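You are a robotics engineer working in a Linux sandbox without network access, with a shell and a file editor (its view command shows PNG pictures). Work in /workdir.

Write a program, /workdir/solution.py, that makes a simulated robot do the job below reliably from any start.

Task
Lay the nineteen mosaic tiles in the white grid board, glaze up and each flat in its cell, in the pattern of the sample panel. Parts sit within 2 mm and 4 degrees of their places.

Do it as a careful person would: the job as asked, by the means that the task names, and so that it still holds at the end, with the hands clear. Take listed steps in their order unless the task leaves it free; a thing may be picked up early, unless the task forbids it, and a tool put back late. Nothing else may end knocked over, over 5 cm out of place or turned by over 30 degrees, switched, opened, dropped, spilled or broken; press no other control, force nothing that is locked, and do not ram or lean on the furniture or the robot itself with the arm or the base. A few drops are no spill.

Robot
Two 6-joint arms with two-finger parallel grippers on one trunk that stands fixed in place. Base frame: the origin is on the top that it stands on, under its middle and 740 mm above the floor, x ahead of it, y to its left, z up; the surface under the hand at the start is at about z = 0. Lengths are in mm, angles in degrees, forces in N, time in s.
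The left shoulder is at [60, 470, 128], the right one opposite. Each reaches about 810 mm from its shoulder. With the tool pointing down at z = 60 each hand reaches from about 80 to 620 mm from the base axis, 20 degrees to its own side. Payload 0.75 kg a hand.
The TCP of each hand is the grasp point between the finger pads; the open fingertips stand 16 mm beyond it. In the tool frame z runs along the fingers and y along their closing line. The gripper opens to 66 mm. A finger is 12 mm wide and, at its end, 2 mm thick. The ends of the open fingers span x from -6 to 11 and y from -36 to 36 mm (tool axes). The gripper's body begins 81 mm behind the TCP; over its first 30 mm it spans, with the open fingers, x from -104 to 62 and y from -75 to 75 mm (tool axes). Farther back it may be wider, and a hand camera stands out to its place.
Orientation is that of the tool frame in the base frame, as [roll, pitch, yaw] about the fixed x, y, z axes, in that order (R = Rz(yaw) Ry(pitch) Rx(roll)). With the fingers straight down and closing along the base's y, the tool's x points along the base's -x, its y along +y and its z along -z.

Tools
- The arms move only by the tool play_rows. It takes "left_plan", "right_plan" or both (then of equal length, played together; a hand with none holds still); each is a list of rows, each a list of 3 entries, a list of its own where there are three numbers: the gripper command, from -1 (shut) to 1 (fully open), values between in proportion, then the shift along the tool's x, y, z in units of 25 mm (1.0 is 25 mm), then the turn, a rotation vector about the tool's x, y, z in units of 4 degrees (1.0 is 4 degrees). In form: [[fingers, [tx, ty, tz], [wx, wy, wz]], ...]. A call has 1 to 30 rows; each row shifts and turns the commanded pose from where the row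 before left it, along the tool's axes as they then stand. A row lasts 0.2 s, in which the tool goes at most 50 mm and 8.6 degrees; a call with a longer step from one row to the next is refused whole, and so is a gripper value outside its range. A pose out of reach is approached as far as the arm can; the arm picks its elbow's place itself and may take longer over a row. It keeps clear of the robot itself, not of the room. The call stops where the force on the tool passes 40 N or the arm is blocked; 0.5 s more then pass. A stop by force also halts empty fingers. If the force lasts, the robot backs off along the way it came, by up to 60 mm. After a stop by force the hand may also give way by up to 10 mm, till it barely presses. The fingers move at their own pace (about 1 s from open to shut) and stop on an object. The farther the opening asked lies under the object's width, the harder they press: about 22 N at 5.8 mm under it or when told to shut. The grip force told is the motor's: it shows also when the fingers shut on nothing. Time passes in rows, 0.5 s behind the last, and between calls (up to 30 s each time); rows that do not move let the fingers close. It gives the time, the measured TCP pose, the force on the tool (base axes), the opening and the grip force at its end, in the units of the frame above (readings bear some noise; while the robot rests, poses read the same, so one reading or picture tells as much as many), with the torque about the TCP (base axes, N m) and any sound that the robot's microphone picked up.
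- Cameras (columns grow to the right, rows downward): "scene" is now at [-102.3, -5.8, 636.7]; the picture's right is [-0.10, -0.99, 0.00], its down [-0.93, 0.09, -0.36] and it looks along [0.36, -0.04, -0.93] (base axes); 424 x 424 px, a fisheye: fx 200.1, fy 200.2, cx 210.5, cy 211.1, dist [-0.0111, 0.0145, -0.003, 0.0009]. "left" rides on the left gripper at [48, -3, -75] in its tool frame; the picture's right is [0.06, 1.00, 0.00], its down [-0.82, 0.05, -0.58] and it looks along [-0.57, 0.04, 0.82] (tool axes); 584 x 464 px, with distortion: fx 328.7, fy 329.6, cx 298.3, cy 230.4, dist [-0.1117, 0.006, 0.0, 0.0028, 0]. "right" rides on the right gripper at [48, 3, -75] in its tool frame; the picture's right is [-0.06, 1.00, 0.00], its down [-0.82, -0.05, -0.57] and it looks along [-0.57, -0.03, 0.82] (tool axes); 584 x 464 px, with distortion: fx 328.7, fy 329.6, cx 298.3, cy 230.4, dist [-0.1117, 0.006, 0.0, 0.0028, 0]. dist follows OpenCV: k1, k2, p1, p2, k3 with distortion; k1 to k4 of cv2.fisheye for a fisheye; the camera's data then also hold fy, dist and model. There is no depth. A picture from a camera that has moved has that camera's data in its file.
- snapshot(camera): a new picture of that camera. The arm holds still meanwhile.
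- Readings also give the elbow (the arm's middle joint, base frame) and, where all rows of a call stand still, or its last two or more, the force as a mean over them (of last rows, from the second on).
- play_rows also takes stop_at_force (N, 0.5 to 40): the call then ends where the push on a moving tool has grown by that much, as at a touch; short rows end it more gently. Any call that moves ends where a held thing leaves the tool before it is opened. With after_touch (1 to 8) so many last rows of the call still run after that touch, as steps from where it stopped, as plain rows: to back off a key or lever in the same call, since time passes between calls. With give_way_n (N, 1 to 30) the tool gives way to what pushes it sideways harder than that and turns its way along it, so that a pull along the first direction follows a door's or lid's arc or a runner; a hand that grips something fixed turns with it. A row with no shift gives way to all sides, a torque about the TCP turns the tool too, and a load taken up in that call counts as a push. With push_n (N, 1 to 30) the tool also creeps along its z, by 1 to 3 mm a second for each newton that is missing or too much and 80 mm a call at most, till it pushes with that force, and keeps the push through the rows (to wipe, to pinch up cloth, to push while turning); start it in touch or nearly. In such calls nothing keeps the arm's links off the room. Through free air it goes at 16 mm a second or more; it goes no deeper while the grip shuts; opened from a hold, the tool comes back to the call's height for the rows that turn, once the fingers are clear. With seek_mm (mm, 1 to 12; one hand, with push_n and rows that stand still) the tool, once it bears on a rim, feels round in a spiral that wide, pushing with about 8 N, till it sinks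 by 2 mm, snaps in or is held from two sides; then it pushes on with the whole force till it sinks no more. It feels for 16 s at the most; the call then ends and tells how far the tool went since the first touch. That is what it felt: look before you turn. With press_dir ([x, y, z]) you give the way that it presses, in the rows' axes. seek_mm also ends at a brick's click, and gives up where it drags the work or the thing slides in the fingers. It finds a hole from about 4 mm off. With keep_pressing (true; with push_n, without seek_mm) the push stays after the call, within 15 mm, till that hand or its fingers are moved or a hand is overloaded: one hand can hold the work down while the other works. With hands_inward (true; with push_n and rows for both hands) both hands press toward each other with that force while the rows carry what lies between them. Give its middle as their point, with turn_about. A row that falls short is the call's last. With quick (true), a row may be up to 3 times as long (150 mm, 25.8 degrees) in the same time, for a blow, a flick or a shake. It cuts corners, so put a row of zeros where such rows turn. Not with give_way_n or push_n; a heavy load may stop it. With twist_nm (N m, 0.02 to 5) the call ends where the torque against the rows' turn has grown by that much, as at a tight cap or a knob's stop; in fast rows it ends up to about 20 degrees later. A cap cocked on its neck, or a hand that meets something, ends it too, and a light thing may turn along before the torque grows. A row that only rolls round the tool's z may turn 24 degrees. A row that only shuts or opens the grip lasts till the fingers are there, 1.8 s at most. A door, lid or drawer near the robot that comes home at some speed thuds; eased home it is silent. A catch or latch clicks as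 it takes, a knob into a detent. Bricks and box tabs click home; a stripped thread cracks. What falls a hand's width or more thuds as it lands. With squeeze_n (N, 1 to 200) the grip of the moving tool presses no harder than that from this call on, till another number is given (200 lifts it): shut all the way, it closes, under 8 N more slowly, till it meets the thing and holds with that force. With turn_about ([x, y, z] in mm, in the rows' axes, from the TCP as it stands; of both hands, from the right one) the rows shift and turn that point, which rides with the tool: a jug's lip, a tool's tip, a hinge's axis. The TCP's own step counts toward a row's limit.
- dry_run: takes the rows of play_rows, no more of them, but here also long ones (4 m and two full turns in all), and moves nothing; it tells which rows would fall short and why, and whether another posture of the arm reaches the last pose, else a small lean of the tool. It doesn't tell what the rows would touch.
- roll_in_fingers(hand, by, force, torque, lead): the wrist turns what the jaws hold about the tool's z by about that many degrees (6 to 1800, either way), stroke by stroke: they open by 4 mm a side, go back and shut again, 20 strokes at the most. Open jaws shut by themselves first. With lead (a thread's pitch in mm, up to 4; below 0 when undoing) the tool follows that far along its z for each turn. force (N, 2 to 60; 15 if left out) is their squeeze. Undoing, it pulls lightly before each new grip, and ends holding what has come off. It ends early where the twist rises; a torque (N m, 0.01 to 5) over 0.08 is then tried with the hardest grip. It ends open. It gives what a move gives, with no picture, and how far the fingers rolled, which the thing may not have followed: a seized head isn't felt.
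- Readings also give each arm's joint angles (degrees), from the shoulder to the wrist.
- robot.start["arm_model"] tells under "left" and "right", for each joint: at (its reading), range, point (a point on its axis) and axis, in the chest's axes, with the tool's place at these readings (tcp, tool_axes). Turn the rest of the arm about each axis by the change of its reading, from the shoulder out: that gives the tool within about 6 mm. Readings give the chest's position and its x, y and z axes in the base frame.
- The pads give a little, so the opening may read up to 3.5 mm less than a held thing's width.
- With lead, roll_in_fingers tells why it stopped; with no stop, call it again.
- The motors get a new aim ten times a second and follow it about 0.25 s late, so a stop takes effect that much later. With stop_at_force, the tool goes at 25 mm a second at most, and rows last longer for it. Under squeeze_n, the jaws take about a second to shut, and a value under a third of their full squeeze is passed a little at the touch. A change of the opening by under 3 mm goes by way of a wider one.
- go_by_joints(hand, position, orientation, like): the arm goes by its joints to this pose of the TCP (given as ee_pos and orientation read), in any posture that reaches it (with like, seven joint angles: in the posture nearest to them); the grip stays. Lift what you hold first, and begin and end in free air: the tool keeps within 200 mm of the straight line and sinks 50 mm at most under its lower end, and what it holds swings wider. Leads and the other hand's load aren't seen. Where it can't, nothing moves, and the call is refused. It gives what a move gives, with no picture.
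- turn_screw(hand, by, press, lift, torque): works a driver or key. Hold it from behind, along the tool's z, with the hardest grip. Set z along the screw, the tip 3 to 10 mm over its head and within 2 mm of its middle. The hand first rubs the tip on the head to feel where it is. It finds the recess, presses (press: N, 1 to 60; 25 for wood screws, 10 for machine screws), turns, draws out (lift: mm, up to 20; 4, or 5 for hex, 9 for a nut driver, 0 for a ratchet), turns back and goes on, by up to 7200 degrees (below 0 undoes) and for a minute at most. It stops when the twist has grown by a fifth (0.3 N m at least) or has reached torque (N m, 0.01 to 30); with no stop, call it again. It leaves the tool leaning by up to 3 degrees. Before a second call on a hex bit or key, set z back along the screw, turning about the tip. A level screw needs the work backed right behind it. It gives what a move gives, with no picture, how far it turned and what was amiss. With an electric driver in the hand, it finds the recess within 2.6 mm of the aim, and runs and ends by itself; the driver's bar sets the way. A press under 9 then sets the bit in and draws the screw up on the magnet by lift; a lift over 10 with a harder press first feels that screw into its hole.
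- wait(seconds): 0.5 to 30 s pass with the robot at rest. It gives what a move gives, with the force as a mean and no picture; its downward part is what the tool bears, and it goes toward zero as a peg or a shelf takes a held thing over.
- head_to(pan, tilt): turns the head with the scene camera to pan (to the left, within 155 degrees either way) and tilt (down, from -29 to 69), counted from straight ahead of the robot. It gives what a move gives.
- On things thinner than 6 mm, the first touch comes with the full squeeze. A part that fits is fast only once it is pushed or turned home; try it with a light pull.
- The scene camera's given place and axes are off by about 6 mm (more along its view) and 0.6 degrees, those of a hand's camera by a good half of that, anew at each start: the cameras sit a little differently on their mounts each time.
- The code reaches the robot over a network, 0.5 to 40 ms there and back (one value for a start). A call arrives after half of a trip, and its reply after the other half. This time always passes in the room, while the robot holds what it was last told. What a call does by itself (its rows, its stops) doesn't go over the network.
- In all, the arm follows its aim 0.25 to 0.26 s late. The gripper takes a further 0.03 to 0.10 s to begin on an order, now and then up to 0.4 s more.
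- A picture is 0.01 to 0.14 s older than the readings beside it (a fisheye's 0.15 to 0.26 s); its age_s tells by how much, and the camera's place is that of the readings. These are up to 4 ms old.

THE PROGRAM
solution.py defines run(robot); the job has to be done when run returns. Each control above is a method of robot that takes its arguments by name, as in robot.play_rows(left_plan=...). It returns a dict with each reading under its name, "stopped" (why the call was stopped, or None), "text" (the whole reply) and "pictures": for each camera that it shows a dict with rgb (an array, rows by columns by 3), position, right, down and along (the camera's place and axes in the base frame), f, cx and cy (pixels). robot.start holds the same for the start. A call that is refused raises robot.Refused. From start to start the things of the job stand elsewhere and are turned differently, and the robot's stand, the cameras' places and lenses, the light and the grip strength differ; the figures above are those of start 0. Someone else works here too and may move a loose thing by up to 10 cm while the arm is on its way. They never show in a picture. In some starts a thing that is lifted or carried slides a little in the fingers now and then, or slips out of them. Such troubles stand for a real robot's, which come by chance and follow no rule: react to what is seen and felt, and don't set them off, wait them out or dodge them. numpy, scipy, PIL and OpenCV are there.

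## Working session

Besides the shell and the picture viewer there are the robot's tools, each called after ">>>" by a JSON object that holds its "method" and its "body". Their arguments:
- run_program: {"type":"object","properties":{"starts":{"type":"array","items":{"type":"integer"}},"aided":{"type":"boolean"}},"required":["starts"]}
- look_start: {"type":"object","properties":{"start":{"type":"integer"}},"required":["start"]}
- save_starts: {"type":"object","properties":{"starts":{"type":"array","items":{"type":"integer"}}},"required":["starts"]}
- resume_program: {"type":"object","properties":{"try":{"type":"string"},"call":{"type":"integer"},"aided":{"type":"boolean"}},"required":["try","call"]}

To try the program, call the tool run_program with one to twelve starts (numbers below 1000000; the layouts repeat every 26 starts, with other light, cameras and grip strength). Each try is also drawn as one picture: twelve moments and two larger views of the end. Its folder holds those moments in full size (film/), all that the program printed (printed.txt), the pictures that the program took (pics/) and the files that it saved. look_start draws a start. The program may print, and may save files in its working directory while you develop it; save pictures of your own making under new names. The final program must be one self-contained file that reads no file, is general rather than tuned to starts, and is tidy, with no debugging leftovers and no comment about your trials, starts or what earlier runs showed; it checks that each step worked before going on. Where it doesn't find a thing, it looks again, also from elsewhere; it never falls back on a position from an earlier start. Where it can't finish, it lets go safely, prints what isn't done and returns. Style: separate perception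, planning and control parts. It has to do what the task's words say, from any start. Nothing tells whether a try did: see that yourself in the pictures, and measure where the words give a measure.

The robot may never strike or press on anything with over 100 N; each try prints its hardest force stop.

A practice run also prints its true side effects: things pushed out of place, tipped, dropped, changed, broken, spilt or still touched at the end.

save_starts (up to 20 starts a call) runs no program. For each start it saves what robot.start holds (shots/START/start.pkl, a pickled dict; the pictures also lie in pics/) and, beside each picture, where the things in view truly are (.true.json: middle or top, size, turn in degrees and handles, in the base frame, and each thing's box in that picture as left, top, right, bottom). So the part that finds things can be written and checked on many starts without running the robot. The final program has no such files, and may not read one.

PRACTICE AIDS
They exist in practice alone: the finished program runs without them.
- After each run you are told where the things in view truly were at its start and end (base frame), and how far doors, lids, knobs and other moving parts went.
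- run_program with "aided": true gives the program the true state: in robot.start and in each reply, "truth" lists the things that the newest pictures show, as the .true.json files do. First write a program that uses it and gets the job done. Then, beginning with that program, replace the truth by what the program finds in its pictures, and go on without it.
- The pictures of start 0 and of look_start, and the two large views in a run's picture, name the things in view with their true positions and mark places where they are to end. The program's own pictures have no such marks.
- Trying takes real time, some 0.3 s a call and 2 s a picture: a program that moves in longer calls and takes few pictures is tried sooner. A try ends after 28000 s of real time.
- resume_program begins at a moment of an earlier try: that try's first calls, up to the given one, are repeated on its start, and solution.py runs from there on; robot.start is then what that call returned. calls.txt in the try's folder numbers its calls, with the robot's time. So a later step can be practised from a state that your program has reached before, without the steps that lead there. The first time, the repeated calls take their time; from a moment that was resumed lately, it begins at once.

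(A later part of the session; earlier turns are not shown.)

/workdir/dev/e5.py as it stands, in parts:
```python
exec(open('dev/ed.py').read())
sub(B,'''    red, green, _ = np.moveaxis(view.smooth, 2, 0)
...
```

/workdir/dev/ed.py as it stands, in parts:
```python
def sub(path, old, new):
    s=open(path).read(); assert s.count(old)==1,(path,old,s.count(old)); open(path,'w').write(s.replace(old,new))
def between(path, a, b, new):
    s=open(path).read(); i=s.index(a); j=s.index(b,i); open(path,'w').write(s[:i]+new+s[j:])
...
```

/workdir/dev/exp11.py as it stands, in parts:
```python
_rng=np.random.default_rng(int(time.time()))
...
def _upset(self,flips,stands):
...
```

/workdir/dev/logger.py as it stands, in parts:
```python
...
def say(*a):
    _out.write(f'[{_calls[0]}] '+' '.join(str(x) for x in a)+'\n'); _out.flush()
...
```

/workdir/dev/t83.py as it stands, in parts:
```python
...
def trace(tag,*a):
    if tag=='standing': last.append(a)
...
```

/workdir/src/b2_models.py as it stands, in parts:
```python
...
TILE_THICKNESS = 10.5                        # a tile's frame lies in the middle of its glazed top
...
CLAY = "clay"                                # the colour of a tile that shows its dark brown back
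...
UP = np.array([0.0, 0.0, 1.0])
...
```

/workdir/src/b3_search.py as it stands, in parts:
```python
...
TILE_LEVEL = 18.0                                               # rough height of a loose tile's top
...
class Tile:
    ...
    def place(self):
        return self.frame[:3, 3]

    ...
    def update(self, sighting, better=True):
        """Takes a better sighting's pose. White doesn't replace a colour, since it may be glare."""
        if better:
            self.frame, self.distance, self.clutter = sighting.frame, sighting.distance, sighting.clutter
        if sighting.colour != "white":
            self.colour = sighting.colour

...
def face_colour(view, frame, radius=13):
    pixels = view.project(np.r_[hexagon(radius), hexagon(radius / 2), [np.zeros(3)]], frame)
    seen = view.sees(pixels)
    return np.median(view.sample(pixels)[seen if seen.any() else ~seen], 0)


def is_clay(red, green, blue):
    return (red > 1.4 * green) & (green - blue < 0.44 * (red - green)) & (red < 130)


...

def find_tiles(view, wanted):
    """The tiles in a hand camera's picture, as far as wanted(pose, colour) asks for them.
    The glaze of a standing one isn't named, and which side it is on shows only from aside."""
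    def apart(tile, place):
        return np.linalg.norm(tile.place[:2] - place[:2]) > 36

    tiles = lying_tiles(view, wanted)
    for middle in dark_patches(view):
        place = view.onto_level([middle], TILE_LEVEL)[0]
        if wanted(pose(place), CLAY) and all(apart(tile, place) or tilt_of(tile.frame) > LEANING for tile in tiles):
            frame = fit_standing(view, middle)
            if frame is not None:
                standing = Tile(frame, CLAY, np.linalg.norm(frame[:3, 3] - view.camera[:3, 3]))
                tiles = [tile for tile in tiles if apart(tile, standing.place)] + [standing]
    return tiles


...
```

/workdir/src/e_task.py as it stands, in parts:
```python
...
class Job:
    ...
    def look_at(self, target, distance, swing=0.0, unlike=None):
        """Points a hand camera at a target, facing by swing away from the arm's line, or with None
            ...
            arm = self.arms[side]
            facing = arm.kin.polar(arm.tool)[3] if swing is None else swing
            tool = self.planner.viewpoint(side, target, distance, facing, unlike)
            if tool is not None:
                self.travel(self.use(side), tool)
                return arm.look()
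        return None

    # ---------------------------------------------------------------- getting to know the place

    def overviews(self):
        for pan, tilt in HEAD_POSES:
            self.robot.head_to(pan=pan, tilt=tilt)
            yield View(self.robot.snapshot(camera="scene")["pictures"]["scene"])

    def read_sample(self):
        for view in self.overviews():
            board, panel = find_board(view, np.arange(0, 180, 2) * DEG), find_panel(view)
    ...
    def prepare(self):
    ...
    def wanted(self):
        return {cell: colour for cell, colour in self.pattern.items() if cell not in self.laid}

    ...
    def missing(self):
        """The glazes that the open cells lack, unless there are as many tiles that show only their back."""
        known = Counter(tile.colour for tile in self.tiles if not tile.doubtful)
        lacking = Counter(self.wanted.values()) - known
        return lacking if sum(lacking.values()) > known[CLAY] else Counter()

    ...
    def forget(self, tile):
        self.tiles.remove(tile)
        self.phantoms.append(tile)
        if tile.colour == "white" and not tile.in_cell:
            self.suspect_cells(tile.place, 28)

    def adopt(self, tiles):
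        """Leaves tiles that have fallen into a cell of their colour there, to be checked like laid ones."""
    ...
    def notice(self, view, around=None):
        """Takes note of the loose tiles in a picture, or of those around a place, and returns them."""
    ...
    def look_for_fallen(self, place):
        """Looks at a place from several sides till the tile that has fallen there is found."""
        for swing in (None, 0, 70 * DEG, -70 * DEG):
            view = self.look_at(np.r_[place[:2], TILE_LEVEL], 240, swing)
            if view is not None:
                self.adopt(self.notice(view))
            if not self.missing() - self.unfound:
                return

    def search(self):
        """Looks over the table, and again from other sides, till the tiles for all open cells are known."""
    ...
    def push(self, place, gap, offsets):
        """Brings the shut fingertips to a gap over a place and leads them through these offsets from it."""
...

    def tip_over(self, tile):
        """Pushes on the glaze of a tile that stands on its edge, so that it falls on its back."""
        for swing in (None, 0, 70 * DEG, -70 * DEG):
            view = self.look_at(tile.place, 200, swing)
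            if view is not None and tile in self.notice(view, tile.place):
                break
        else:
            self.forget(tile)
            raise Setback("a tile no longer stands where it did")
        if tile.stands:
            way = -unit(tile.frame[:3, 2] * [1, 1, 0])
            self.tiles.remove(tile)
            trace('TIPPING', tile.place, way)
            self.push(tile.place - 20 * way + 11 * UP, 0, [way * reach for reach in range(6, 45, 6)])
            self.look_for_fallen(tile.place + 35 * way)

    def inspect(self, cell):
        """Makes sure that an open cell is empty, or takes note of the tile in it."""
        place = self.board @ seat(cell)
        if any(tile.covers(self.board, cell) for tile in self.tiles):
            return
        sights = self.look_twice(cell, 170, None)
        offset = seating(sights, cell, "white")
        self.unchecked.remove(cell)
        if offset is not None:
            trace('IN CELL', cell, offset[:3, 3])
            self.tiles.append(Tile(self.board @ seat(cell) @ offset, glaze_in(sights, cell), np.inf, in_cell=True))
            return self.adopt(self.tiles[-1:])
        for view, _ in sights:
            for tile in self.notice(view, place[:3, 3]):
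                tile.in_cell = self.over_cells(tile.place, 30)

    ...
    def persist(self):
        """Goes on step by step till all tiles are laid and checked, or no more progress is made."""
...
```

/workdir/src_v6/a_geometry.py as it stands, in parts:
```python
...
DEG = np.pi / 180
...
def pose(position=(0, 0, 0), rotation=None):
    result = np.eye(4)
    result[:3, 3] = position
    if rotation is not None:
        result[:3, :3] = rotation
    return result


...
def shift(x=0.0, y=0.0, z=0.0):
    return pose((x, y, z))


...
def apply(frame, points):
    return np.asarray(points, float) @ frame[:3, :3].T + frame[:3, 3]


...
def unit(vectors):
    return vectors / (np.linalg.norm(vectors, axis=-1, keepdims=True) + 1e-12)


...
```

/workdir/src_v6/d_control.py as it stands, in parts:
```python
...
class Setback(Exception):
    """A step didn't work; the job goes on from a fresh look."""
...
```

```bash
cd /workdir && cat src/d_control.py; cat dev/logger.py; cat dev/exp10.py; cat dev/exp11.py; cat dev/exp12.py
```

```text
# ======================================================================
# Control
# ======================================================================

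class Setback(Exception):
    """A step didn't work; the job goes on from a fresh look."""


class Arm:
    """One arm with its gripper and camera. Poses are true ones: the calibrated errors of the
    readings, the arm's sag and the friction of its joints are made up for here."""

    FULL_OPENING = 66.0
    JITTER = np.array([0.14, 0.3, 0.28, 0.13, 0.22, 0.16]) * DEG    # by which a joint misses a small step
    JOINT_SETS = [list(s) for n in range(1, 7) for s in itertools.combinations(range(6), n)]

    def __init__(self, robot, side):
        self.robot, self.side = robot, side
        shoulder = np.add(robot.start["arm_model"][side]["point"][1], robot.start["chest position"])
        self.kin = Kinematics(np.round(shoulder))
        self.take(robot.start)
        self.given_mount = inverse(self.reading) @ View(robot.start["pictures"][side]).camera
        self.mount = self.given_mount
        self.errors = np.zeros(9)
        self.cast = np.ones(3)
        self.aim = self.reading
        self.opening = self.FULL_OPENING
        self.trim = np.zeros((2, 6))
        self.heading = np.zeros(6)

    def take(self, reply):
        rotation = Rotation.from_euler("xyz", reply[self.side + "_orientation"], degrees=True)
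        self.reading = pose(reply[self.side + "_ee_pos"], rotation.as_matrix())
        self.width = reply[self.side + "_gripper_width"]

    @property
    def q(self):
        """The joint angles as read."""
        return self.kin.joints(self.reading)

    @property
    def tool(self):
        return self.kin.forward(self.q + self.kin.error(self.q, self.errors))

    def joints_for(self, tool):
        q = self.kin.joints(tool)
        return q - self.kin.error(q - self.errors[:6], self.errors)

    def look(self):
        view = View(self.robot.snapshot(camera=self.side)["pictures"][self.side], self.cast)
        view.camera = self.tool @ self.mount
        hide_fingers(view, self.tool, self.width)
        trace('look', self, view)
        return view

    def lead(self, q):
        """How far each joint's aim must lie from q to get there, going the way it is heading."""
        upper, forearm, hand = self.kin.levers(q)
        load = upper + 0.65 * forearm + 0.25 * hand
        sag = np.array([0, 3.45 * load + 0.06, 2.3 * forearm - 0.27, 0, 1.3 * hand + 0.05, 0])
        friction = np.array([0.21, 1.82 * abs(load) + 0.465, 0.45, 0.14, 0.24, 0.14])
        trim = self.trim.mean(0) + self.heading * (self.trim[1] - self.trim[0]) / 2
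        return (self.heading * friction - sag) * DEG + trim

    def anchor(self, aim):
        """Goes by the joints to a pose in free air, after which the commanded pose is known for sure."""
        angles = Rotation.from_matrix(aim[:3, :3]).as_euler("xyz", degrees=True)
        try:
            self.take(self.robot.go_by_joints(hand=self.side, position=aim[:3, 3].tolist(), orientation=angles.tolist()))
            self.aim = aim
        except self.robot.Refused:
            trace('REFUSED', self.side)
            self.aim = self.kin.forward(self.q + self.lead(self.q))

    def send(self, rows):
        """Plays rows; returns what has kept them from being played to their end, or None."""
        try:
            reply = self.robot.play_rows(**{self.side + "_plan": rows})
        except self.robot.Refused as refusal:
            return f"refused ({refusal})"
        self.take(reply)
        trace('reply', reply)
        return reply["stopped"] or ("out of reach" if "out of reach" in reply["text"] else None)

    def play(self, aims):
        rows, fingers = [], 2 * self.opening / self.FULL_OPENING - 1
        for aim in aims:
            origin, step = self.aim, inverse(self.aim) @ aim
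            vector = np.r_[step[:3, 3], rotation_vector(step)]
            parts = int(max(np.linalg.norm(vector[:3]) / 48, np.linalg.norm(vector[3:]) / (8.4 * DEG))) + 1
            for k in range(1, parts + 1):
                step = inverse(self.aim) @ origin @ motion(vector * k / parts)
                rows.append([fingers, (step[:3, 3] / 25).tolist(), (rotation_vector(step) / (4 * DEG)).tolist()])
                self.aim = origin @ motion(vector * k / parts)
        for k in range(0, len(rows), 30):
            trouble = self.send(rows[k:k + 30])
            if trouble:
                self.resync()
                raise Setback(f"the {self.side} arm was stopped: {trouble}")
        if np.abs(self.kin.joints(self.aim) - self.q - self.lead(self.q)).max() > 4 * DEG:
            self.resync()
            raise Setback(f"the {self.side} arm fell short of its aim")

    def resync(self):
        """After a stop the commanded pose is unknown: rises a little if low, and sets it anew."""
        fingers = 2 * self.opening / self.FULL_OPENING - 1
        rise = np.clip(CARRY_HEIGHT - apply(self.tool, FINGERTIP)[2], 0, 45)
        row = [fingers, (self.reading[2, :3] * rise / 3 / 25).tolist(), [0, 0, 0]]
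        self.send([row] * 3)
        self.heading, self.trim = np.zeros(6), np.zeros((2, 6))
        self.anchor(self.kin.forward(self.q + self.lead(self.q)))

    def follow(self, poses):
        """Goes through the poses, one a row."""
        start = q = self.q
        aims = []
        for tool in poses:
            following = self.joints_for(tool)
            self.heading = np.where(abs(following - q) > 0.04 * DEG, np.sign(following - q), self.heading)
            q = following
            aims.append(self.kin.forward(q + self.lead(q)))
        self.play(aims + aims[-1:])
        trace('move', self, start, q, 'follow')

    def glide(self, target, step=8.0):
        """Goes to a nearby pose in a straight line."""
        start = self.tool
        way = difference(target, start)
        count = int(max(np.linalg.norm(way[:3]) / step, np.linalg.norm(way[3:]) / (3 * DEG))) + 1
        self.follow([pose(start[:3, 3] + t * way[:3], motion(t * way)[:3, :3] @ start[:3, :3])
                     for t in np.arange(1, count + 1) / count])

    def settle(self, target, point, tolerance, tries=8):
        """Corrects the pose of a point of the tool with the joints that disturb it least.
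        The tolerance is for level offset, height, tilt and yaw."""
        tolerance = np.array(tolerance)[[0, 0, 1, 2, 2, 3]]

        def size(error):
            return max(np.hypot(*error[:2]), abs(error[2]), np.hypot(*error[3:5]), abs(error[5]))

        for attempt in range(tries + 1):
            error = difference(target @ point, self.tool @ point) / tolerance
            if size(error) <= 1 or attempt == tries:
                trace('settled', attempt, round(size(error), 2), error * tolerance * [1, 1, 1, 57.3, 57.3, 57.3])
                return
            q = self.q
            effect = self.kin.jacobian(self.kin.joints(self.tool), point) / tolerance[:, None]
            best, step = np.inf, None
            for joints in self.JOINT_SETS:
                columns = effect[:, joints]
                change = np.linalg.lstsq(columns, error, rcond=None)[0]
                left = error - columns @ change
                cost = 2 * left @ left + 20 * (size(left) > 0.9) + np.sum((columns * self.JITTER[joints]) ** 2)
                if cost < best:
                    best, step = cost, np.zeros(6)
                    step[joints] = change
            step *= min(1, 4 * DEG / (abs(step).max() + 1e-9))
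            self.heading = np.sign(step)
            self.play([self.kin.forward(q + step + self.lead(q + step))])
            trace('move', self, q, q + step, 'settle')
            self.learn(q)

    def learn(self, start):
        """Adjusts the leads of the joints that were just driven to what they showed."""
        miss = self.kin.joints(self.aim) - self.q - self.lead(self.q)
        moved = (self.q - start) * self.heading > 0.05 * DEG
        for j in np.flatnonzero(self.heading):
            if moved[j] or miss[j] * self.heading[j] > 0:
                way = int(self.heading[j] > 0)
                self.trim[way, j] += 0.4 * miss[j]
                self.trim[1 - way, j] += 0.2 * miss[j]
        self.trim = np.clip(self.trim, -0.8 * DEG, 0.8 * DEG)

    def open_to(self, opening):
        self.opening = opening
        self.play([self.aim])
        trace('opening', opening, self.width)

    @property
    def holds_tile(self):
        return self.opening == 0 and 2 * TILE_RADIUS - 6 < self.width < 2 * TILE_RADIUS + 2.5


import pickle, time, traceback
_out=open('out.txt','w'); _t0=time.time()
np.set_printoptions(suppress=True,linewidth=220,precision=1)
LOG=dict(moves=[],looks=[],truth=[],texts=[]); _calls=[0]; _truth=[None]
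def say(*a):
    _out.write(f'[{_calls[0]}] '+' '.join(str(x) for x in a)+'\n'); _out.flush()
def trace(tag,*a):
    if tag=='move':
        s,start,wanted,kind=a
        LOG['moves'].append(dict(call=_calls[0],side=s.side,tag=kind,start=start,wanted=wanted,q=s.q,aim=s.kin.joints(s.aim),heading=s.heading.copy(),trim=s.trim.copy()))
    elif tag=='look':
        s,v=a; j=_job[0]
        LOG['looks'].append(dict(call=_calls[0],side=s.side,camera=v.camera.copy(),tool=s.tool,reading=s.reading,width=s.width,opening=s.opening,cast=s.cast,balanced=True,truth=_truth[0],board=j.board,laid=dict(j.laid),notes=[],lens=dict(f=v.focal[0],fy=v.focal[1],cx=v.centre[0],cy=v.centre[1],dist=v.distortion),png=cv2.imencode('.png',np.clip(v.rgb+.5,0,255).astype(np.uint8))[1].tobytes()))
    elif tag=='reply':
        t=a[0]['text']
        if a[0]['stopped'] or 'short' in t or 'sound' in t or 'heard' in t: say('TEXT',' | '.join(l for l in t.split('\n') if not l.startswith(('left_','right_','chest','head','t:')))[:400])
    elif tag=='tile':
        t=a[0]; best=''
        if _truth[0]:
            T=[x for x in _truth[0] if x['name']=='mosaic tile']
            if T:
                x=min(T,key=lambda x:np.linalg.norm(t.place-x['centre'])); best=f"err {(t.frame@shift(z=-5.25))[:3,3]-x['centre']} true tilt {x['tilt']}"
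        say('  tile',t.colour,t.place,round(tilt_of(t.frame)/DEG),'d',round(t.distance),best)
    elif tag=='held':
        s,h=a; p=apply(inverse(h),FINGERTIP)
        LOG['looks'][-1]['held']=h
        say('  held tips',p,'pitch',round(np.arctan2(h[0,2],-h[2,2])/DEG,1),'roll',round(h[1,2]/DEG,1),'yaw',round(wrap(np.arctan2(h[1,1],h[1,0]),60*DEG)/DEG,1),'w',s.width)
    elif tag=='seating':
        cell,colour,off,j=a; tr=''
        LOG['looks'][-1]['seating']=(cell,colour,off,j.board.copy())
        if _truth[0]:
            T=[x for x in _truth[0] if x['name']=='mosaic tile']; p=(j.board@seat(cell))[:3,3]
            if T:
                x=min(T,key=lambda x:np.linalg.norm(p-x['centre'])); tr=f"true {x['centre']} tilt {x['tilt']}"
        say('SEATING',cell,colour,None if off is None else f'{off[:3,3]} {rotation_vector(off)/DEG}',tr)
    elif tag=='end':
        say('END',len(a[0].laid),round(time.time()-_t0),'s real',round(time.process_time()),'s cpu')
    else:
        if LOG['looks']: LOG['looks'][-1]['notes'].append((tag,[x if isinstance(x,(int,float,str,np.ndarray,np.generic)) else str(x) for x in a]))
        say(('' if tag.isupper() else '  ')+tag,*a)
class _Robot:
    def __init__(s,r): s._r=r
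    def __getattr__(s,k):
        f=getattr(s._r,k)
        if k in('start','Refused'): return f
        def g(**kw):
            r=f(**kw); _calls[0]+=1
            if k=='snapshot': _truth[0]=r.get('truth')
            return r
        return g
_job=[None]; _init=Job.__init__
def _ji(self,r): _job[0]=self; _init(self,r)
Job.__init__=_ji
_run=run
def run(robot):
    try: _run(_Robot(robot))
    except Exception: say('CRASH',traceback.format_exc()); raise
    finally: pickle.dump(LOG,open('log.pkl','wb'))
_deliver=Job.deliver; _done=set(); _rng=np.random.default_rng(int(time.time()))
def _misplace(self,arm,cell,others,tag):
    load=self.load; col=load.tile.colour
    others=[c for c in others if c!=cell and self.planner.best_drop(arm.side,self.board,seat(c),load.held,self.obstacles)[0]<5]
    if not others: return
    o=others[_rng.integers(len(others))]; keep=self.pattern[o]; self.pattern[o]=col; _done.add(tag); say('INJECT',tag,col,'into',o,keep)
    try: self.lay(arm,o)
    finally: self.pattern[o]=keep
    self.withdraw(arm); self.load=load; raise Setback('injected')
def deliver(self,arm,cell):
    col=self.load.tile.colour; n=len(self.laid); W=self.wanted
    if col=='white' and 'a' not in _done: _misplace(self,arm,cell,[c for c in W if W[c]!='white'],'a')
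    elif col=='white' and n>6 and 'b' not in _done: _misplace(self,arm,cell,[c for c in W if W[c]=='white'],'b')
    elif col=='blue' and n>4 and 'c' not in _done: _misplace(self,arm,cell,[c for c in W if W[c]=='green'],'c')
    elif n in (9,13,16) and n not in _done:
        _done.add(n); self.rise(arm)
        cost,tw=self.planner.best_drop(arm.side,self.board,seat(cell),self.load.held,self.obstacles,1)
        self.travel(arm,lifted(self.board@seat(cell)@shift(*_rng.uniform(-40,40,2))@turn(2,tw+_rng.uniform(-.4,.4))@inverse(self.load.held)))
        say('INJECT drop',col); arm.open_to(66); raise Setback('injected')
    elif n==11 and n not in _done: _done.add(n); self.board=shift(*_rng.uniform(-45,45,2))@self.board@turn(2,5*DEG); say('INJECT board')
    elif n==15 and n not in _done: _done.add(n); self.board=self.board@pose(PITCH*FLATS[_rng.integers(6)]); say('INJECT lattice')
    return _deliver(self,arm,cell)
Job.deliver=deliver
_rng=np.random.default_rng(int(time.time()))
def _truth_near(p):
    T=[x for x in (_truth[0] or []) if x['name']=='mosaic tile']
    return min(T,key=lambda x:np.linalg.norm(np.array(x['centre'][:2])-p[:2])) if T else None
def _grab(self,colour,skip):
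    for _ in range(4):
        c=[t for t in self.tiles if t.colour==colour and tilt_of(t.frame)<LEANING and all(np.linalg.norm(t.place[:2]-p[:2])>60 for p in skip)]
        moves=self.planner.turnings(c,self.obstacles)
        if not moves: return None
        m=min(moves,key=lambda m:m.cost); arm=self.use(m.side)
        try:
            self.travel(arm,m.tile.frame@m.grip.tool@shift(z=-LOOK_BACK)); self.notice(arm.look(),m.tile.place)
            m.grip=replace(m.grip,flat=int(np.argmax(FLATS@m.tile.frame[:3,:3].T@arm.tool[:3,1])))
            self.pick(arm,m); say('GRABBED',colour,m.side,round(m.grip.pitch/DEG),round(m.cost,1),m.tile.place); return arm
        except Setback as s:
            say('SETBACK exp',s); m.tile.setbacks.append(m.tile.frame@m.grip.tool); self.recover()
def _stand(self,arm):
    held=self.load.held; p=(arm.tool@held)[:3,3]; opts=[]
    for yaw,k in itertools.product(np.arange(0,360,10)*DEG,range(6)):
        f=pose(p+UP*(25.5-10.5+1.5))@turn(2,yaw)@turn(1,90*DEG)@shift(z=5.25)@turn(2,k*60*DEG); tool=f@inverse(held)
        kin=arm.kin; q=kin.joints(tool)
        if kin.leeway(q)>3*DEG: opts.append((-self.planner.clearance(kin,q,tool)+_rng.uniform(0,1),tool))
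    c,tool=min(opts,key=lambda o:o[0]); say('STAND clearance',-c)
    if -c<-22: tool=shift(z=c-22)@tool
    self.rise(arm); arm.glide(shift(z=30)@arm.tool)
    arm.follow(arm.kin.sweep(arm.tool,shift(z=60)@tool,20)); arm.glide(shift(z=3)@tool,6); arm.settle(tool,pose(FINGERTIP),(2.5,1.2,2*DEG,3*DEG),4)
    arm.open_to(66); self.load=None; arm.glide(tool@shift(z=-45)@shift(z=0) if False else shift(z=25)@tool@shift(z=-50),6); arm.glide(shift(z=50)@arm.tool)
    return p
def _survey(self,p,tag):
    for d,sw in ((240,0),(200,70*DEG),(260,-60*DEG)):
        v=self.look_at(np.r_[p[:2],TILE_LEVEL],d,sw)
    x=_truth_near(p); say('RESULT',tag,p,x and (x['centre'],x['tilt']))
    return np.array(x['centre'],float) if x else p
def _upset(self,flips,stands):
    places=[]; lff=Job.look_for_fallen; last=[None]
    Job.look_for_fallen=lambda s,p:last.__setitem__(0,p)
    for colour in flips:
        try:
            arm=_grab(self,colour,places)
            if arm is None: continue
            self.turn_over(arm); p=_survey(self,last[0],'flip'); places.append(p); self.tiles.append(Tile(pose(p+5*UP),CLAY,np.inf))
        except Setback as s: say('SETBACK exp',s); self.recover()
    for colour in stands:
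        try:
            arm=_grab(self,colour,places)
            if arm is None: continue
            p=_survey(self,_stand(self,arm),'stand'); places.append(p)
        except Setback as s: say('SETBACK exp',s); self.recover()
    Job.look_for_fallen=lff
    self.tiles=[t for t in self.tiles if t.colour!=CLAY]
    return places
def work(self):
    global CARRY_HEIGHT
    self.prepare(); self.search()
    _upset(self,['white','green','blue','orange'],['white','green','blue'])
    CARRY_HEIGHT=80
    self.tiles=[]; self.missing=lambda: Counter(white=1); self.search()
Job.work=work
```

```bash
cd /workdir && cat > /tmp/e1.py <<'EOF'
exec(open('dev/ed.py').read())
sub(B,'''        """Takes a better sighting's pose. White doesn't replace a colour, since it may be glare."""''','''        """Takes a better sighting's pose. White doesn't replace a glaze, since it may be glare."""''')
sub(B,'''        if sighting.colour != "white":
            self.colour = sighting.colour''','''        if sighting.colour != "white" or self.colour == CLAY:
            self.colour = sighting.colour''')
sub(B,'''def find_tiles(view, wanted):
    """The tiles in a hand camera's picture, as far as wanted(pose, colour) asks for them.
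    The glaze of a standing one isn't named, and which side it is on shows only from aside."""''','''def glazed_side(view, frame):
    """The way that a standing tile's glaze faces; None if the picture shows the tile edge-on."""
    slant = unit(view.camera[:3, 3] - frame[:3, 3]) @ frame[:3, 2]
    if abs(slant) < 0.35:
        return None
    shows_back = is_clay(*face_colour(view, frame @ shift(z=-TILE_THICKNESS * (slant < 0)), 8))
    return frame[:3, 2] * (-1 if shows_back == (slant > 0) else 1)


def find_tiles(view, wanted):
    """The tiles in a hand camera's picture, as far as wanted(pose, colour) asks for them.
    The glaze of a standing one isn't named."""''')
between(T,'''    def tip_over(self, tile):''','''    def inspect(self, cell):''','''    def tip_over(self, tile):
        """Pushes on the glaze of a tile that stands on its edge, so that it falls on its back."""
        if not any(tile in self.notice(view, tile.place) for view in self.look_around(tile.place, 200)):
            self.forget(tile)
            raise Setback("a tile no longer stands where it did")
        if tile.stands:
            sides = (glazed_side(view, tile.frame) for view in self.look_around(tile.place, 220, tile.place + UP))
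            side = next((side for side in sides if side is not None), tile.frame[:3, 2])
            middle, way = apply(tile.frame, -TILE_THICKNESS / 2 * UP), -unit(side * [1, 1, 0])
            self.tiles.remove(tile)
            trace('TIPPING', middle, way, round(side @ tile.frame[:3, 2]))
            self.push(middle - 25 * way + 11 * UP, 0, [way * reach for reach in range(6, 45, 6)])
            self.look_for_fallen(middle + 30 * way)

''')
sub(T,'''    # ---------------------------------------------------------------- getting to know the place
''','''    def look_around(self, target, distance, unlike=None):
        """Pictures of a target from one side after the other."""
        views = (self.look_at(target, distance, swing, unlike) for swing in (None, 0, 70 * DEG, -70 * DEG))
        return (view for view in views if view is not None)

    # ---------------------------------------------------------------- getting to know the place
''')
sub(T,'''        for swing in (None, 0, 70 * DEG, -70 * DEG):
            view = self.look_at(np.r_[place[:2], TILE_LEVEL], 240, swing)
            if view is not None:
                self.adopt(self.notice(view))
            if not self.missing() - self.unfound:
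                return
''','''        for view in self.look_around(np.r_[place[:2], TILE_LEVEL], 240):
            self.adopt(self.notice(view))
            if not self.missing() - self.unfound:
                return
''')
EOF
python3 /tmp/e1.py; cat dev/ed.py; grep -n "def tip_over" -A 18 src/e_task.py
cat > dev/exp13.py <<'EOF'
def work(self):
    self.prepare(); self.search()
    cols=['white','green','blue','orange']
    _upset(self,[cols[_rng.integers(4)]],list(_rng.permutation(cols[:3])[:2]))
    say('UPSET DONE'); self.tiles=[]
    self.persist()
    self.unchecked=set(self.laid); say('REVIEW'); self.persist()
Job.work=work
EOF
dev/build.sh dev/exp11.py dev/exp13.py; cat dev/sum.sh
```

```text
def sub(path, old, new):
    s=open(path).read(); assert s.count(old)==1,(path,old,s.count(old)); open(path,'w').write(s.replace(old,new))
def between(path, a, b, new):
    s=open(path).read(); i=s.index(a); j=s.index(b,i); open(path,'w').write(s[:i]+new+s[j:])
A,B1,B2,B,C,D,T='src/a_geometry.py','src/b1_camera.py','src/b2_models.py','src/b3_search.py','src/c_planning.py','src/d_control.py','src/e_task.py'
500:    def tip_over(self, tile):
501-        """Pushes on the glaze of a tile that stands on its edge, so that it falls on its back."""
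502-        if not any(tile in self.notice(view, tile.place) for view in self.look_around(tile.place, 200)):
503-            self.forget(tile)
504-            raise Setback("a tile no longer stands where it did")
505-        if tile.stands:
506-            sides = (glazed_side(view, tile.frame) for view in self.look_around(tile.place, 220, tile.place + UP))
507-            side = next((side for side in sides if side is not None), tile.frame[:3, 2])
508-            middle, way = apply(tile.frame, -TILE_THICKNESS / 2 * UP), -unit(side * [1, 1, 0])
509-            self.tiles.remove(tile)
510-            trace('TIPPING', middle, way, round(side @ tile.frame[:3, 2]))
511-            self.push(middle - 25 * way + 11 * UP, 0, [way * reach for reach in range(6, 45, 6)])
512-            self.look_for_fallen(middle + 30 * way)
513-
514-    def inspect(self, cell):
515-        """Makes sure that an open cell is empty, or takes note of the tile in it."""
516-        place = self.board @ seat(cell)
517-        if any(tile.covers(self.board, cell) for tile in self.tiles):
518-            return
2255 solution.py
#!/bin/bash
# setbacks per try
for d in runs/$1_start*; do echo "== ${d#runs/} $(grep -E '^\[[0-9]+\] END' $d/out.txt) nudges $(grep -c NUDGED $d/out.txt) relays $(grep -c 'cell None' $d/out.txt) searches $(grep -c searched $d/out.txt)"
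grep -E '^\[[0-9]+\] (SETBACK|REFUSED|CRASH)' $d/out.txt | sed -E 's/^\[([0-9]+)\] (SETBACK )?/\1 /' | awk '{c=$1; $1=""; k=substr($0,1,90); if(!(k in a)) o[n++]=k; a[k]=a[k]" "c} END{for(i=0;i<n;i++) print "   " o[i] ":" a[o[i]]}'; done
```

>>> {"method": "run_program", "body": {"starts": [1,2,3,5,6,9], "aided": true}}

```text
start 1: the program ran to its end; ended at 1455 s after 858 calls; force stops 0; side effects: none; picture: runs/023_start1/film.png
truly, at the start (base frame, mm): grid board middle [313.0, 93.0, 10.0], turned -90.0 degrees; mosaic tile middle [455.0, -371.0, 14.0], turned 79.0 degrees; mosaic tile middle [275.0, 569.0, 15.0], turned -116.0 degrees; mosaic tile middle [485.0, 435.0, 5.0], turned -10.0 degrees; mosaic tile middle [189.0, -108.0, 20.0], turned 76.0 degrees; mosaic tile middle [259.0, 410.0, 20.0], turned -121.0 degrees; mosaic tile middle [385.0, 297.0, 20.0], turned 28.0 degrees; mosaic tile middle [286.0, -407.0, 5.0], turned -95.0 degrees; mosaic tile middle [271.0, -131.0, 20.0], turned 16.0 degrees; mosaic tile middle [489.0, 350.0, 5.0], turned -114.0 degrees; mosaic tile middle [541.0, -250.0, 20.0], turned 143.0 degrees; mosaic tile middle [150.0, 336.0, 5.0], turned -47.0 degrees; mosaic tile middle [142.0, -293.0, 5.0], turned 86.0 degrees; mosaic tile middle [561.0, -114.0, 14.0], turned -171.0 degrees; mosaic tile middle [414.0, -260.0, 20.0], turned -153.0 degrees; mosaic tile middle [181.0, 577.0, 13.0], turned 77.0 degrees
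truly, at the end (base frame, mm): grid board middle [313.0, 93.0, 10.0], turned -90.0 degrees; mosaic tile middle [313.0, -18.0, 21.0], turned -30.0 degrees; mosaic tile middle [264.0, 175.0, 21.0], turned -30.0 degrees; mosaic tile middle [409.0, 148.0, 21.0], turned -90.0 degrees; mosaic tile middle [408.0, 93.0, 21.0], turned -30.0 degrees; mosaic tile middle [313.0, 148.0, 21.0], turned -150.0 degrees; mosaic tile middle [313.0, 38.0, 21.0], turned 30.0 degrees; mosaic tile middle [360.0, 9.0, 21.0], turned 30.0 degrees; mosaic tile middle [408.0, 38.0, 21.0], turned -30.0 degrees; mosaic tile middle [361.0, 120.0, 21.0], turned 150.0 degrees; mosaic tile middle [313.0, 92.0, 21.0], turned 30.0 degrees; mosaic tile middle [361.0, 65.0, 21.0], turned -150.0 degrees; mosaic tile middle [217.0, 38.0, 21.0], turned 150.0 degrees; mosaic tile middle [264.0, 10.0, 21.0], turned -90.0 degrees; mosaic tile middle [264.0, 120.0, 21.0], turned 30.0 degrees; mosaic tile middle [264.0, 65.0, 21.0], turned 30.0 degrees
All 19 tiles lie flat in their cells.

start 2: the program ran to its end; ended at 1446 s after 839 calls; force stops 0; side effects: none; picture: runs/023_start2/film.png
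truly, at the start (base frame, mm): grid board middle [319.0, 104.0, 10.0], turned -2.0 degrees; mosaic tile middle [216.0, -299.0, 15.0], turned -122.0 degrees; mosaic tile middle [521.0, 312.0, 14.0], turned -60.0 degrees; mosaic tile middle [394.0, -135.0, 20.0], turned -54.0 degrees; mosaic tile middle [283.0, 331.0, 20.0], turned -93.0 degrees; mosaic tile middle [365.0, -233.0, 20.0], turned -147.0 degrees; mosaic tile middle [359.0, -381.0, 5.0], turned 50.0 degrees; mosaic tile middle [283.0, 418.0, 20.0], turned -96.0 degrees; mosaic tile middle [199.0, -134.0, 5.0], turned 112.0 degrees; mosaic tile middle [194.0, 521.0, 5.0], turned 164.0 degrees; mosaic tile middle [549.0, -119.0, 20.0], turned 165.0 degrees; mosaic tile middle [283.0, -115.0, 20.0], turned 84.0 degrees; mosaic tile middle [564.0, -239.0, 20.0], turned -165.0 degrees; mosaic tile middle [272.0, -399.0, 5.0], turned 1.0 degrees; mosaic tile middle [382.0, 320.0, 20.0], turned 71.0 degrees; mosaic tile middle [639.0, -139.0, 5.0], turned -39.0 degrees
truly, at the end (base frame, mm): grid board middle [319.0, 104.0, 10.0], turned -2.0 degrees; mosaic tile middle [261.0, 11.0, 21.0], turned 118.0 degrees; mosaic tile middle [322.0, 200.0, 21.0], turned -62.0 degrees; mosaic tile middle [267.0, 202.0, 21.0], turned -122.0 degrees; mosaic tile middle [316.0, 8.0, 21.0], turned 178.0 degrees; mosaic tile middle [348.0, 151.0, 21.0], turned 119.0 degrees; mosaic tile middle [374.0, 103.0, 21.0], turned 178.0 degrees; mosaic tile middle [234.0, 59.0, 21.0], turned -122.0 degrees; mosaic tile middle [208.0, 108.0, 21.0], turned -122.0 degrees; mosaic tile middle [263.0, 106.0, 21.0], turned 178.0 degrees; mosaic tile middle [319.0, 104.0, 21.0], turned 178.0 degrees; mosaic tile middle [345.0, 55.0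, 21.0], turned 118.0 degrees; mosaic tile middle [429.0, 101.0, 21.0], turned 118.0 degrees; mosaic tile middle [403.0, 150.0, 21.0], turned 58.0 degrees; mosaic tile middle [290.0, 58.0, 21.0], turned -62.0 degrees; mosaic tile middle [293.0, 153.0, 21.0], turned 58.0 degrees
All 19 tiles lie flat in their cells.

start 3: the program ran to its end; ended at 1339 s after 803 calls; force stops 0; side effects: none; picture: runs/023_start3/film.png
truly, at the start (base frame, mm): grid board middle [303.0, 81.0, 10.0], turned 91.0 degrees; mosaic tile middle [186.0, -360.0, 19.0], turned -130.0 degrees; mosaic tile middle [491.0, 329.0, 5.0], turned -157.0 degrees; mosaic tile middle [325.0, -139.0, 20.0], turned -97.0 degrees; mosaic tile middle [272.0, 304.0, 20.0], turned -175.0 degrees; mosaic tile middle [286.0, -221.0, 20.0], turned 133.0 degrees; mosaic tile middle [397.0, -396.0, 5.0], turned 57.0 degrees; mosaic tile middle [205.0, 426.0, 20.0], turned 27.0 degrees; mosaic tile middle [506.0, -341.0, 20.0], turned 177.0 degrees; mosaic tile middle [152.0, -149.0, 5.0], turned 27.0 degrees; mosaic tile middle [276.0, -308.0, 20.0], turned 91.0 degrees; mosaic tile middle [445.0, -252.0, 20.0], turned 121.0 degrees; mosaic tile middle [284.0, -413.0, 5.0], turned 82.0 degrees; mosaic tile middle [403.0, 292.0, 20.0], turned -111.0 degrees; mosaic tile middle [372.0, 414.0, 20.0], turned 86.0 degrees; mosaic tile middle [495.0, -151.0, 20.0], turned 105.0 degrees
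truly, at the end (base frame, mm): grid board middle [303.0, 81.0, 10.0], turned 91.0 degrees; mosaic tile middle [304.0, -30.0, 21.0], turned -89.0 degrees; mosaic tile middle [254.0, 164.0, 21.0], turned -29.0 degrees; mosaic tile middle [207.0, 135.0, 21.0], turned 31.0 degrees; mosaic tile middle [399.0, 82.0, 21.0], turned -150.0 degrees; mosaic tile middle [351.0, 53.0, 21.0], turned -149.0 degrees; mosaic tile middle [350.0, 109.0, 21.0], turned 31.0 degrees; mosaic tile middle [207.0, 80.0, 21.0], turned -89.0 degrees; mosaic tile middle [208.0, 24.0, 21.0], turned -89.0 degrees; mosaic tile middle [304.0, 26.0, 21.0], turned 30.0 degrees; mosaic tile middle [303.0, 81.0, 21.0], turned -29.0 degrees; mosaic tile middle [302.0, 136.0, 21.0], turned -149.0 degrees; mosaic tile middle [398.0, 137.0, 21.0], turned 31.0 degrees; mosaic tile middle [351.0, -1.0, 21.0], turned 89.0 degrees; mosaic tile middle [255.0, 53.0, 21.0], turned -89.0 degrees; mosaic tile middle [254.0, 109.0, 21.0], turned 91.0 degrees
All 19 tiles lie flat in their cells.

start 5: the program ran to its end; ended at 1214 s after 735 calls; force stops 0; side effects: none; picture: runs/023_start5/film.png
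truly, at the start (base frame, mm): grid board middle [321.0, 35.0, 10.0], turned -94.0 degrees; mosaic tile middle [284.0, -447.0, 20.0], turned 25.0 degrees; mosaic tile middle [194.0, 503.0, 5.0], turned -121.0 degrees; mosaic tile middle [489.0, 270.0, 20.0], turned 5.0 degrees; mosaic tile middle [301.0, -314.0, 20.0], turned -180.0 degrees; mosaic tile middle [410.0, 322.0, 20.0], turned 4.0 degrees; mosaic tile middle [529.0, 403.0, 5.0], turned -75.0 degrees; mosaic tile middle [391.0, -420.0, 20.0], turned 63.0 degrees; mosaic tile middle [559.0, -367.0, 20.0], turned 93.0 degrees; mosaic tile middle [234.0, 345.0, 20.0], turned -98.0 degrees; mosaic tile middle [607.0, -241.0, 15.0], turned 125.0 degrees; mosaic tile middle [585.0, 310.0, 5.0], turned 93.0 degrees; mosaic tile middle [286.0, -233.0, 20.0], turned -92.0 degrees; mosaic tile middle [533.0, -452.0, 15.0], turned -116.0 degrees; mosaic tile middle [206.0, -279.0, 5.0], turned 160.0 degrees; mosaic tile middle [333.0, 532.0, 5.0], turned -89.0 degrees
truly, at the end (base frame, mm): grid board middle [321.0, 35.0, 10.0], turned -94.0 degrees; mosaic tile middle [314.0, -75.0, 21.0], turned 26.0 degrees; mosaic tile middle [374.0, 115.0, 21.0], turned 146.0 degrees; mosaic tile middle [419.0, 84.0, 21.0], turned 87.0 degrees; mosaic tile middle [225.0, 41.0, 21.0], turned 146.0 degrees; mosaic tile middle [370.0, 60.0, 21.0], turned 86.0 degrees; mosaic tile middle [275.0, 65.0, 21.0], turned -154.0 degrees; mosaic tile middle [268.0, -45.0, 21.0], turned -154.0 degrees; mosaic tile middle [412.0, -25.0, 21.0], turned -34.0 degrees; mosaic tile middle [366.0, 5.0, 21.0], turned 146.0 degrees; mosaic tile middle [320.0, 36.0, 21.0], turned 87.0 degrees; mosaic tile middle [271.0, 11.0, 21.0], turned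 -34.0 degrees; mosaic tile middle [222.0, -14.0, 21.0], turned 87.0 degrees; mosaic tile middle [364.0, -51.0, 21.0], turned -153.0 degrees; mosaic tile middle [317.0, -20.0, 21.0], turned -154.0 degrees; mosaic tile middle [324.0, 90.0, 21.0], turned -33.0 degrees
All 19 tiles lie flat in their cells.

start 6: the program ran to its end; ended at 1324 s after 753 calls; force stops 1, the hardest at 40 N; side effects: none; picture: runs/023_start6/film.png
truly, at the start (base frame, mm): grid board middle [363.0, 96.0, 10.0], turned -90.0 degrees; mosaic tile middle [283.0, -313.0, 20.0], turned -100.0 degrees; mosaic tile middle [448.0, 584.0, 5.0], turned 89.0 degrees; mosaic tile middle [547.0, 338.0, 5.0], turned -160.0 degrees; mosaic tile middle [370.0, -139.0, 20.0], turned -97.0 degrees; mosaic tile middle [523.0, 526.0, 14.0], turned 0.0 degrees; mosaic tile middle [318.0, 306.0, 20.0], turned 85.0 degrees; mosaic tile middle [198.0, -318.0, 5.0], turned 92.0 degrees; mosaic tile middle [275.0, -111.0, 20.0], turned 45.0 degrees; mosaic tile middle [268.0, 603.0, 5.0], turned 115.0 degrees; mosaic tile middle [509.0, -359.0, 20.0], turned -147.0 degrees; mosaic tile middle [422.0, 296.0, 20.0], turned 28.0 degrees; mosaic tile middle [468.0, -142.0, 20.0], turned -167.0 degrees; mosaic tile middle [311.0, -398.0, 5.0], turned -69.0 degrees; mosaic tile middle [639.0, -163.0, 5.0], turned 55.0 degrees; mosaic tile middle [199.0, 452.0, 5.0], turned -50.0 degrees
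truly, at the end (base frame, mm): grid board middle [363.0, 96.0, 10.0], turned -90.0 degrees; mosaic tile middle [364.0, -15.0, 21.0], turned -90.0 degrees; mosaic tile middle [315.0, 179.0, 21.0], turned 151.0 degrees; mosaic tile middle [268.0, 151.0, 21.0], turned -30.0 degrees; mosaic tile middle [268.0, 97.0, 21.0], turned 30.0 degrees; mosaic tile middle [315.0, 69.0, 21.0], turned 150.0 degrees; mosaic tile middle [411.0, 124.0, 21.0], turned -30.0 degrees; mosaic tile middle [411.0, 13.0, 21.0], turned -30.0 degrees; mosaic tile middle [459.0, 152.0, 21.0], turned 30.0 degrees; mosaic tile middle [363.0, 152.0, 21.0], turned 30.0 degrees; mosaic tile middle [362.0, 96.0, 21.0], turned 30.0 degrees; mosaic tile middle [315.0, 124.0, 21.0], turned -90.0 degrees; mosaic tile middle [268.0, 41.0, 21.0], turned -150.0 degrees; mosaic tile middle [315.0, 13.0, 21.0], turned 90.0 degrees; mosaic tile middle [363.0, 42.0, 21.0], turned 30.0 degrees; mosaic tile middle [410.0, 69.0, 21.0], turned -150.0 degrees
All 19 tiles lie flat in their cells.

start 9: the program ran to its end; ended at 1538 s after 857 calls; force stops 0; side effects: none; picture: runs/023_start9/film.png
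truly, at the start (base frame, mm): grid board middle [363.0, 96.0, 10.0], turned -90.0 degrees; mosaic tile middle [222.0, -164.0, 5.0], turned -13.0 degrees; mosaic tile middle [471.0, 333.0, 20.0], turned 86.0 degrees; mosaic tile middle [188.0, -336.0, 5.0], turned 159.0 degrees; mosaic tile middle [256.0, 601.0, 5.0], turned -109.0 degrees; mosaic tile middle [285.0, 416.0, 20.0], turned -84.0 degrees; mosaic tile middle [574.0, -338.0, 20.0], turned 6.0 degrees; mosaic tile middle [327.0, -141.0, 20.0], turned 66.0 degrees; mosaic tile middle [202.0, 409.0, 5.0], turned -4.0 degrees; mosaic tile middle [397.0, -301.0, 20.0], turned -157.0 degrees; mosaic tile middle [366.0, 315.0, 20.0], turned -39.0 degrees; mosaic tile middle [350.0, -403.0, 5.0], turned -126.0 degrees; mosaic tile middle [441.0, -402.0, 5.0], turned 162.0 degrees; mosaic tile middle [441.0, -168.0, 20.0], turned 8.0 degrees; mosaic tile middle [258.0, 488.0, 20.0], turned -81.0 degrees; mosaic tile middle [530.0, -134.0, 20.0], turned 167.0 degrees
truly, at the end (base frame, mm): grid board middle [363.0, 96.0, 10.0], turned -90.0 degrees; mosaic tile middle [459.0, 41.0, 21.0], turned 30.0 degrees; mosaic tile middle [315.0, 178.0, 21.0], turned -30.0 degrees; mosaic tile middle [459.0, 151.0, 21.0], turned 150.0 degrees; mosaic tile middle [411.0, 13.0, 21.0], turned 30.0 degrees; mosaic tile middle [363.0, 151.0, 21.0], turned -90.0 degrees; mosaic tile middle [411.0, 123.0, 21.0], turned -150.0 degrees; mosaic tile middle [315.0, 13.0, 21.0], turned 90.0 degrees; mosaic tile middle [267.0, 151.0, 21.0], turned -150.0 degrees; mosaic tile middle [363.0, 41.0, 21.0], turned -30.0 degrees; mosaic tile middle [363.0, 95.0, 21.0], turned 150.0 degrees; mosaic tile middle [411.0, 68.0, 21.0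], turned 30.0 degrees; mosaic tile middle [268.0, 40.0, 21.0], turned -90.0 degrees; mosaic tile middle [267.0, 97.0, 21.0], turned -90.0 degrees; mosaic tile middle [316.0, 68.0, 21.0], turned -90.0 degrees; mosaic tile middle [315.0, 124.0, 21.0], turned -150.0 degrees
All 19 tiles lie flat in their cells.
```

```bash
cd /workdir && dev/sum.sh 023; for s in 1 2 3 5 6 9; do echo "== $s"; grep -E "RESULT|TIPPING|TURNED|UPSET|TEXT" runs/023_start$s/out.txt | cut -c1-200; done
```

```text
== 023_start1 [858] END 19 1196 s real 165 s cpu nudges 0 relays 4 searches 3
    exp the fingers don't get down beside a tile: 95
    a tile is no longer where it was: 387
    lay: the right arm was stopped: stopped in row 8 (right hand): the held thing left the to: 592
    the right arm was stopped: stopped in row 8 (right hand): the held thing left the tool; t: 592
    no clear way for the right arm: 627
== 023_start2 [839] END 19 1193 s real 171 s cpu nudges 1 relays 2 searches 3
    the fingers don't get down beside a tile: 199
    a tile can't be made out from close by: 348
    a tile is no longer where it was: 352
    lay: the left arm was stopped: stopped in row 7 (left hand): the held thing left the tool: 477
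    the left arm was stopped: stopped in row 7 (left hand): the held thing left the tool; the: 477
== 023_start3 [803] END 19 1137 s real 152 s cpu nudges 0 relays 2 searches 2
    the fingers don't get down beside a tile: 197
    lay: a tile can't be laid the way it is held: 648 649 650
    a tile can't be laid the way it is held: 650
== 023_start5 [735] END 19 1047 s real 142 s cpu nudges 1 relays 0 searches 2
== 023_start6 [753] END 19 1107 s real 146 s cpu nudges 0 relays 4 searches 2
    exp the right arm was stopped: stopped in row 9 (right hand): the force on the tool passe: 99
    exp the left arm was stopped: out of reach: 116
    a tile is no longer where it was: 507
== 023_start9 [857] END 19 1232 s real 179 s cpu nudges 0 relays 5 searches 3
    the fingers didn't close on a tile: 724
== 1
[111] TURNED [ 359.6 -326.5   60. ] 100 [  -8.5   18.3  122.4   59.6   87.2 -140.9]
[117] RESULT flip [ 359.6 -326.5   60. ] ([362.0, -382.0, 5.0], 180)
[138] RESULT stand [ 270.5 -128.6   25.5] ([270.0, -132.0, 41.0], 90)
[160] RESULT stand [381.3 296.7  26.2] ([381.0, 295.0, 41.0], 90)
[160] UPSET DONE
[196] TIPPING [ 268.9 -130.1   36.8] [ 0.9 -0.5 -0. ] 1
[590] TEXT right joints allow a turn about the tool's z of: [90.0, -260.0] | stopped in row 8 (right hand): the held thing left the tool; the commanded pose is now the measured one
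[706] TURNED [313.1 387.6  60. ] 40 [ -62.6   -3.   144.1   64.1   74.1 -139.2]
[752] TURNED [ 143.7 -160.    60. ] 0 [112.4  17.1 124.1 -65.1  87.8 146.3]
== 2
[78] TURNED [ 475.6 -473.5   60. ] -100 [ 23.8  39.9  81.5 -57.3 107.8 132.4]
[84] RESULT flip [ 475.6 -473.5   60. ] ([472.0, -439.0, 5.0], 180)
[110] RESULT stand [374.6 322.4  26. ] ([283.0, 331.0, 20.0], 0)
[130] RESULT stand [446.7 513.5  27.3] ([455.0, 509.0, 41.0], 90)
[130] UPSET DONE
[170] TIPPING [445.2 515.   38. ] [-0.  1. -0.] -1
[184] TIPPING [374.3 324.2  36.2] [ 0.2 -1.   0. ] 1
[475] TEXT left joints allow a turn about the tool's z of: [80.0, -260.0] | stopped in row 7 (left hand): the held thing left the tool; the commanded pose is now the measured one
[724] TURNED [ 143.7 -160.    60. ] 0 [111.1  16.9 124.  -64.3  89.4 143.8]
== 3
[74] TURNED [ 475.6 -473.5   60. ] -100 [ 23.4  39.2  82.7 -54.8 105.6 131.4]
[81] RESULT flip [ 475.6 -473.5   60. ] ([476.0, -437.0, 5.0], 180)
[107] RESULT stand [399.8 290.8  26.8] ([491.0, 329.0, 5.0], 0)
[128] RESULT stand [349.2 496.   26.6] ([351.0, 493.0, 41.0], 90)
[128] UPSET DONE
[168] TIPPING [348.3 494.7  36.5] [-0.2  1.  -0. ] -1
[180] TIPPING [400.1 291.5  38.1] [-0. -1.  0.] 1
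[699] TURNED [ 235.5 -211.2   60. ] 140 [  21.4   19.5  120.2   55.9   92.3 -145.8]
== 5
[79] RESULT stand [283.6 448.   24.7] ([333.0, 532.0, 5.0], 0)
[105] RESULT stand [234.4 341.   24.5] ([234.0, 344.0, 41.0], 90)
[105] UPSET DONE
[156] TIPPING [232.8 340.4  37.5] [-0.9 -0.4 -0. ] -1
[169] TIPPING [281.1 450.6  36.8] [ 0.2  1.  -0. ] 1
== 6
[66] TURNED [ 417.6 -473.5   60. ] -100 [ 27.9  30.8  98.9 -52.4 100.4 138.8]
[72] RESULT flip [ 417.6 -473.5   60. ] ([429.0, -433.0, 5.0], 180)
[97] TEXT right joints allow a turn about the tool's z of: [100.0, -240.0] | stops so far: 1, the hardest at 40 N | stopped in row 9 (right hand): the force on the tool passed its limit at 40 N (the r
[114] TEXT left hand out of reach, approached as far as the arm can: row 11 (row 11: joint 5 at its end (1 is at the shoulder); short by 7.0 mm and 0.0 degrees) | left joints allow a turn about the to
[116] UPSET DONE
[150] TIPPING [423.8 293.   36.8] [ 0.2  1.  -0. ] 1
[169] TIPPING [ 522.3 -250.4   40. ] [ 0.5 -0.9 -0. ] -1
[648] TURNED [ 143.7 -160.    60. ] 0 [112.6  16.6 124.7 -63.4  85.1 142.9]
== 9
[67] TURNED [116.3 -40.   60. ] 180 [  60.6   41.4   78.7   52.2  105.2 -128.3]
[76] RESULT flip [116.3 -40.   60. ] ([149.0, -42.0, 5.0], 180)
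[97] RESULT stand [ 327.9 -135.9   26.3] ([325.0, -137.0, 41.0], 90)
[121] RESULT stand [280.2 417.6  26.8] ([285.0, 416.0, 41.0], 90)
[121] UPSET DONE
[201] TIPPING [278.1 417.8  38.4] [-0.9  0.5 -0. ] 1
[219] TIPPING [ 324.5 -134.8   37.6] [ 0.9 -0.4 -0. ] 1
[750] TURNED [368.8 391.9  60. ] 60 [ -53.1   16.5  125.2   66.4   85.4 -144.7]
```

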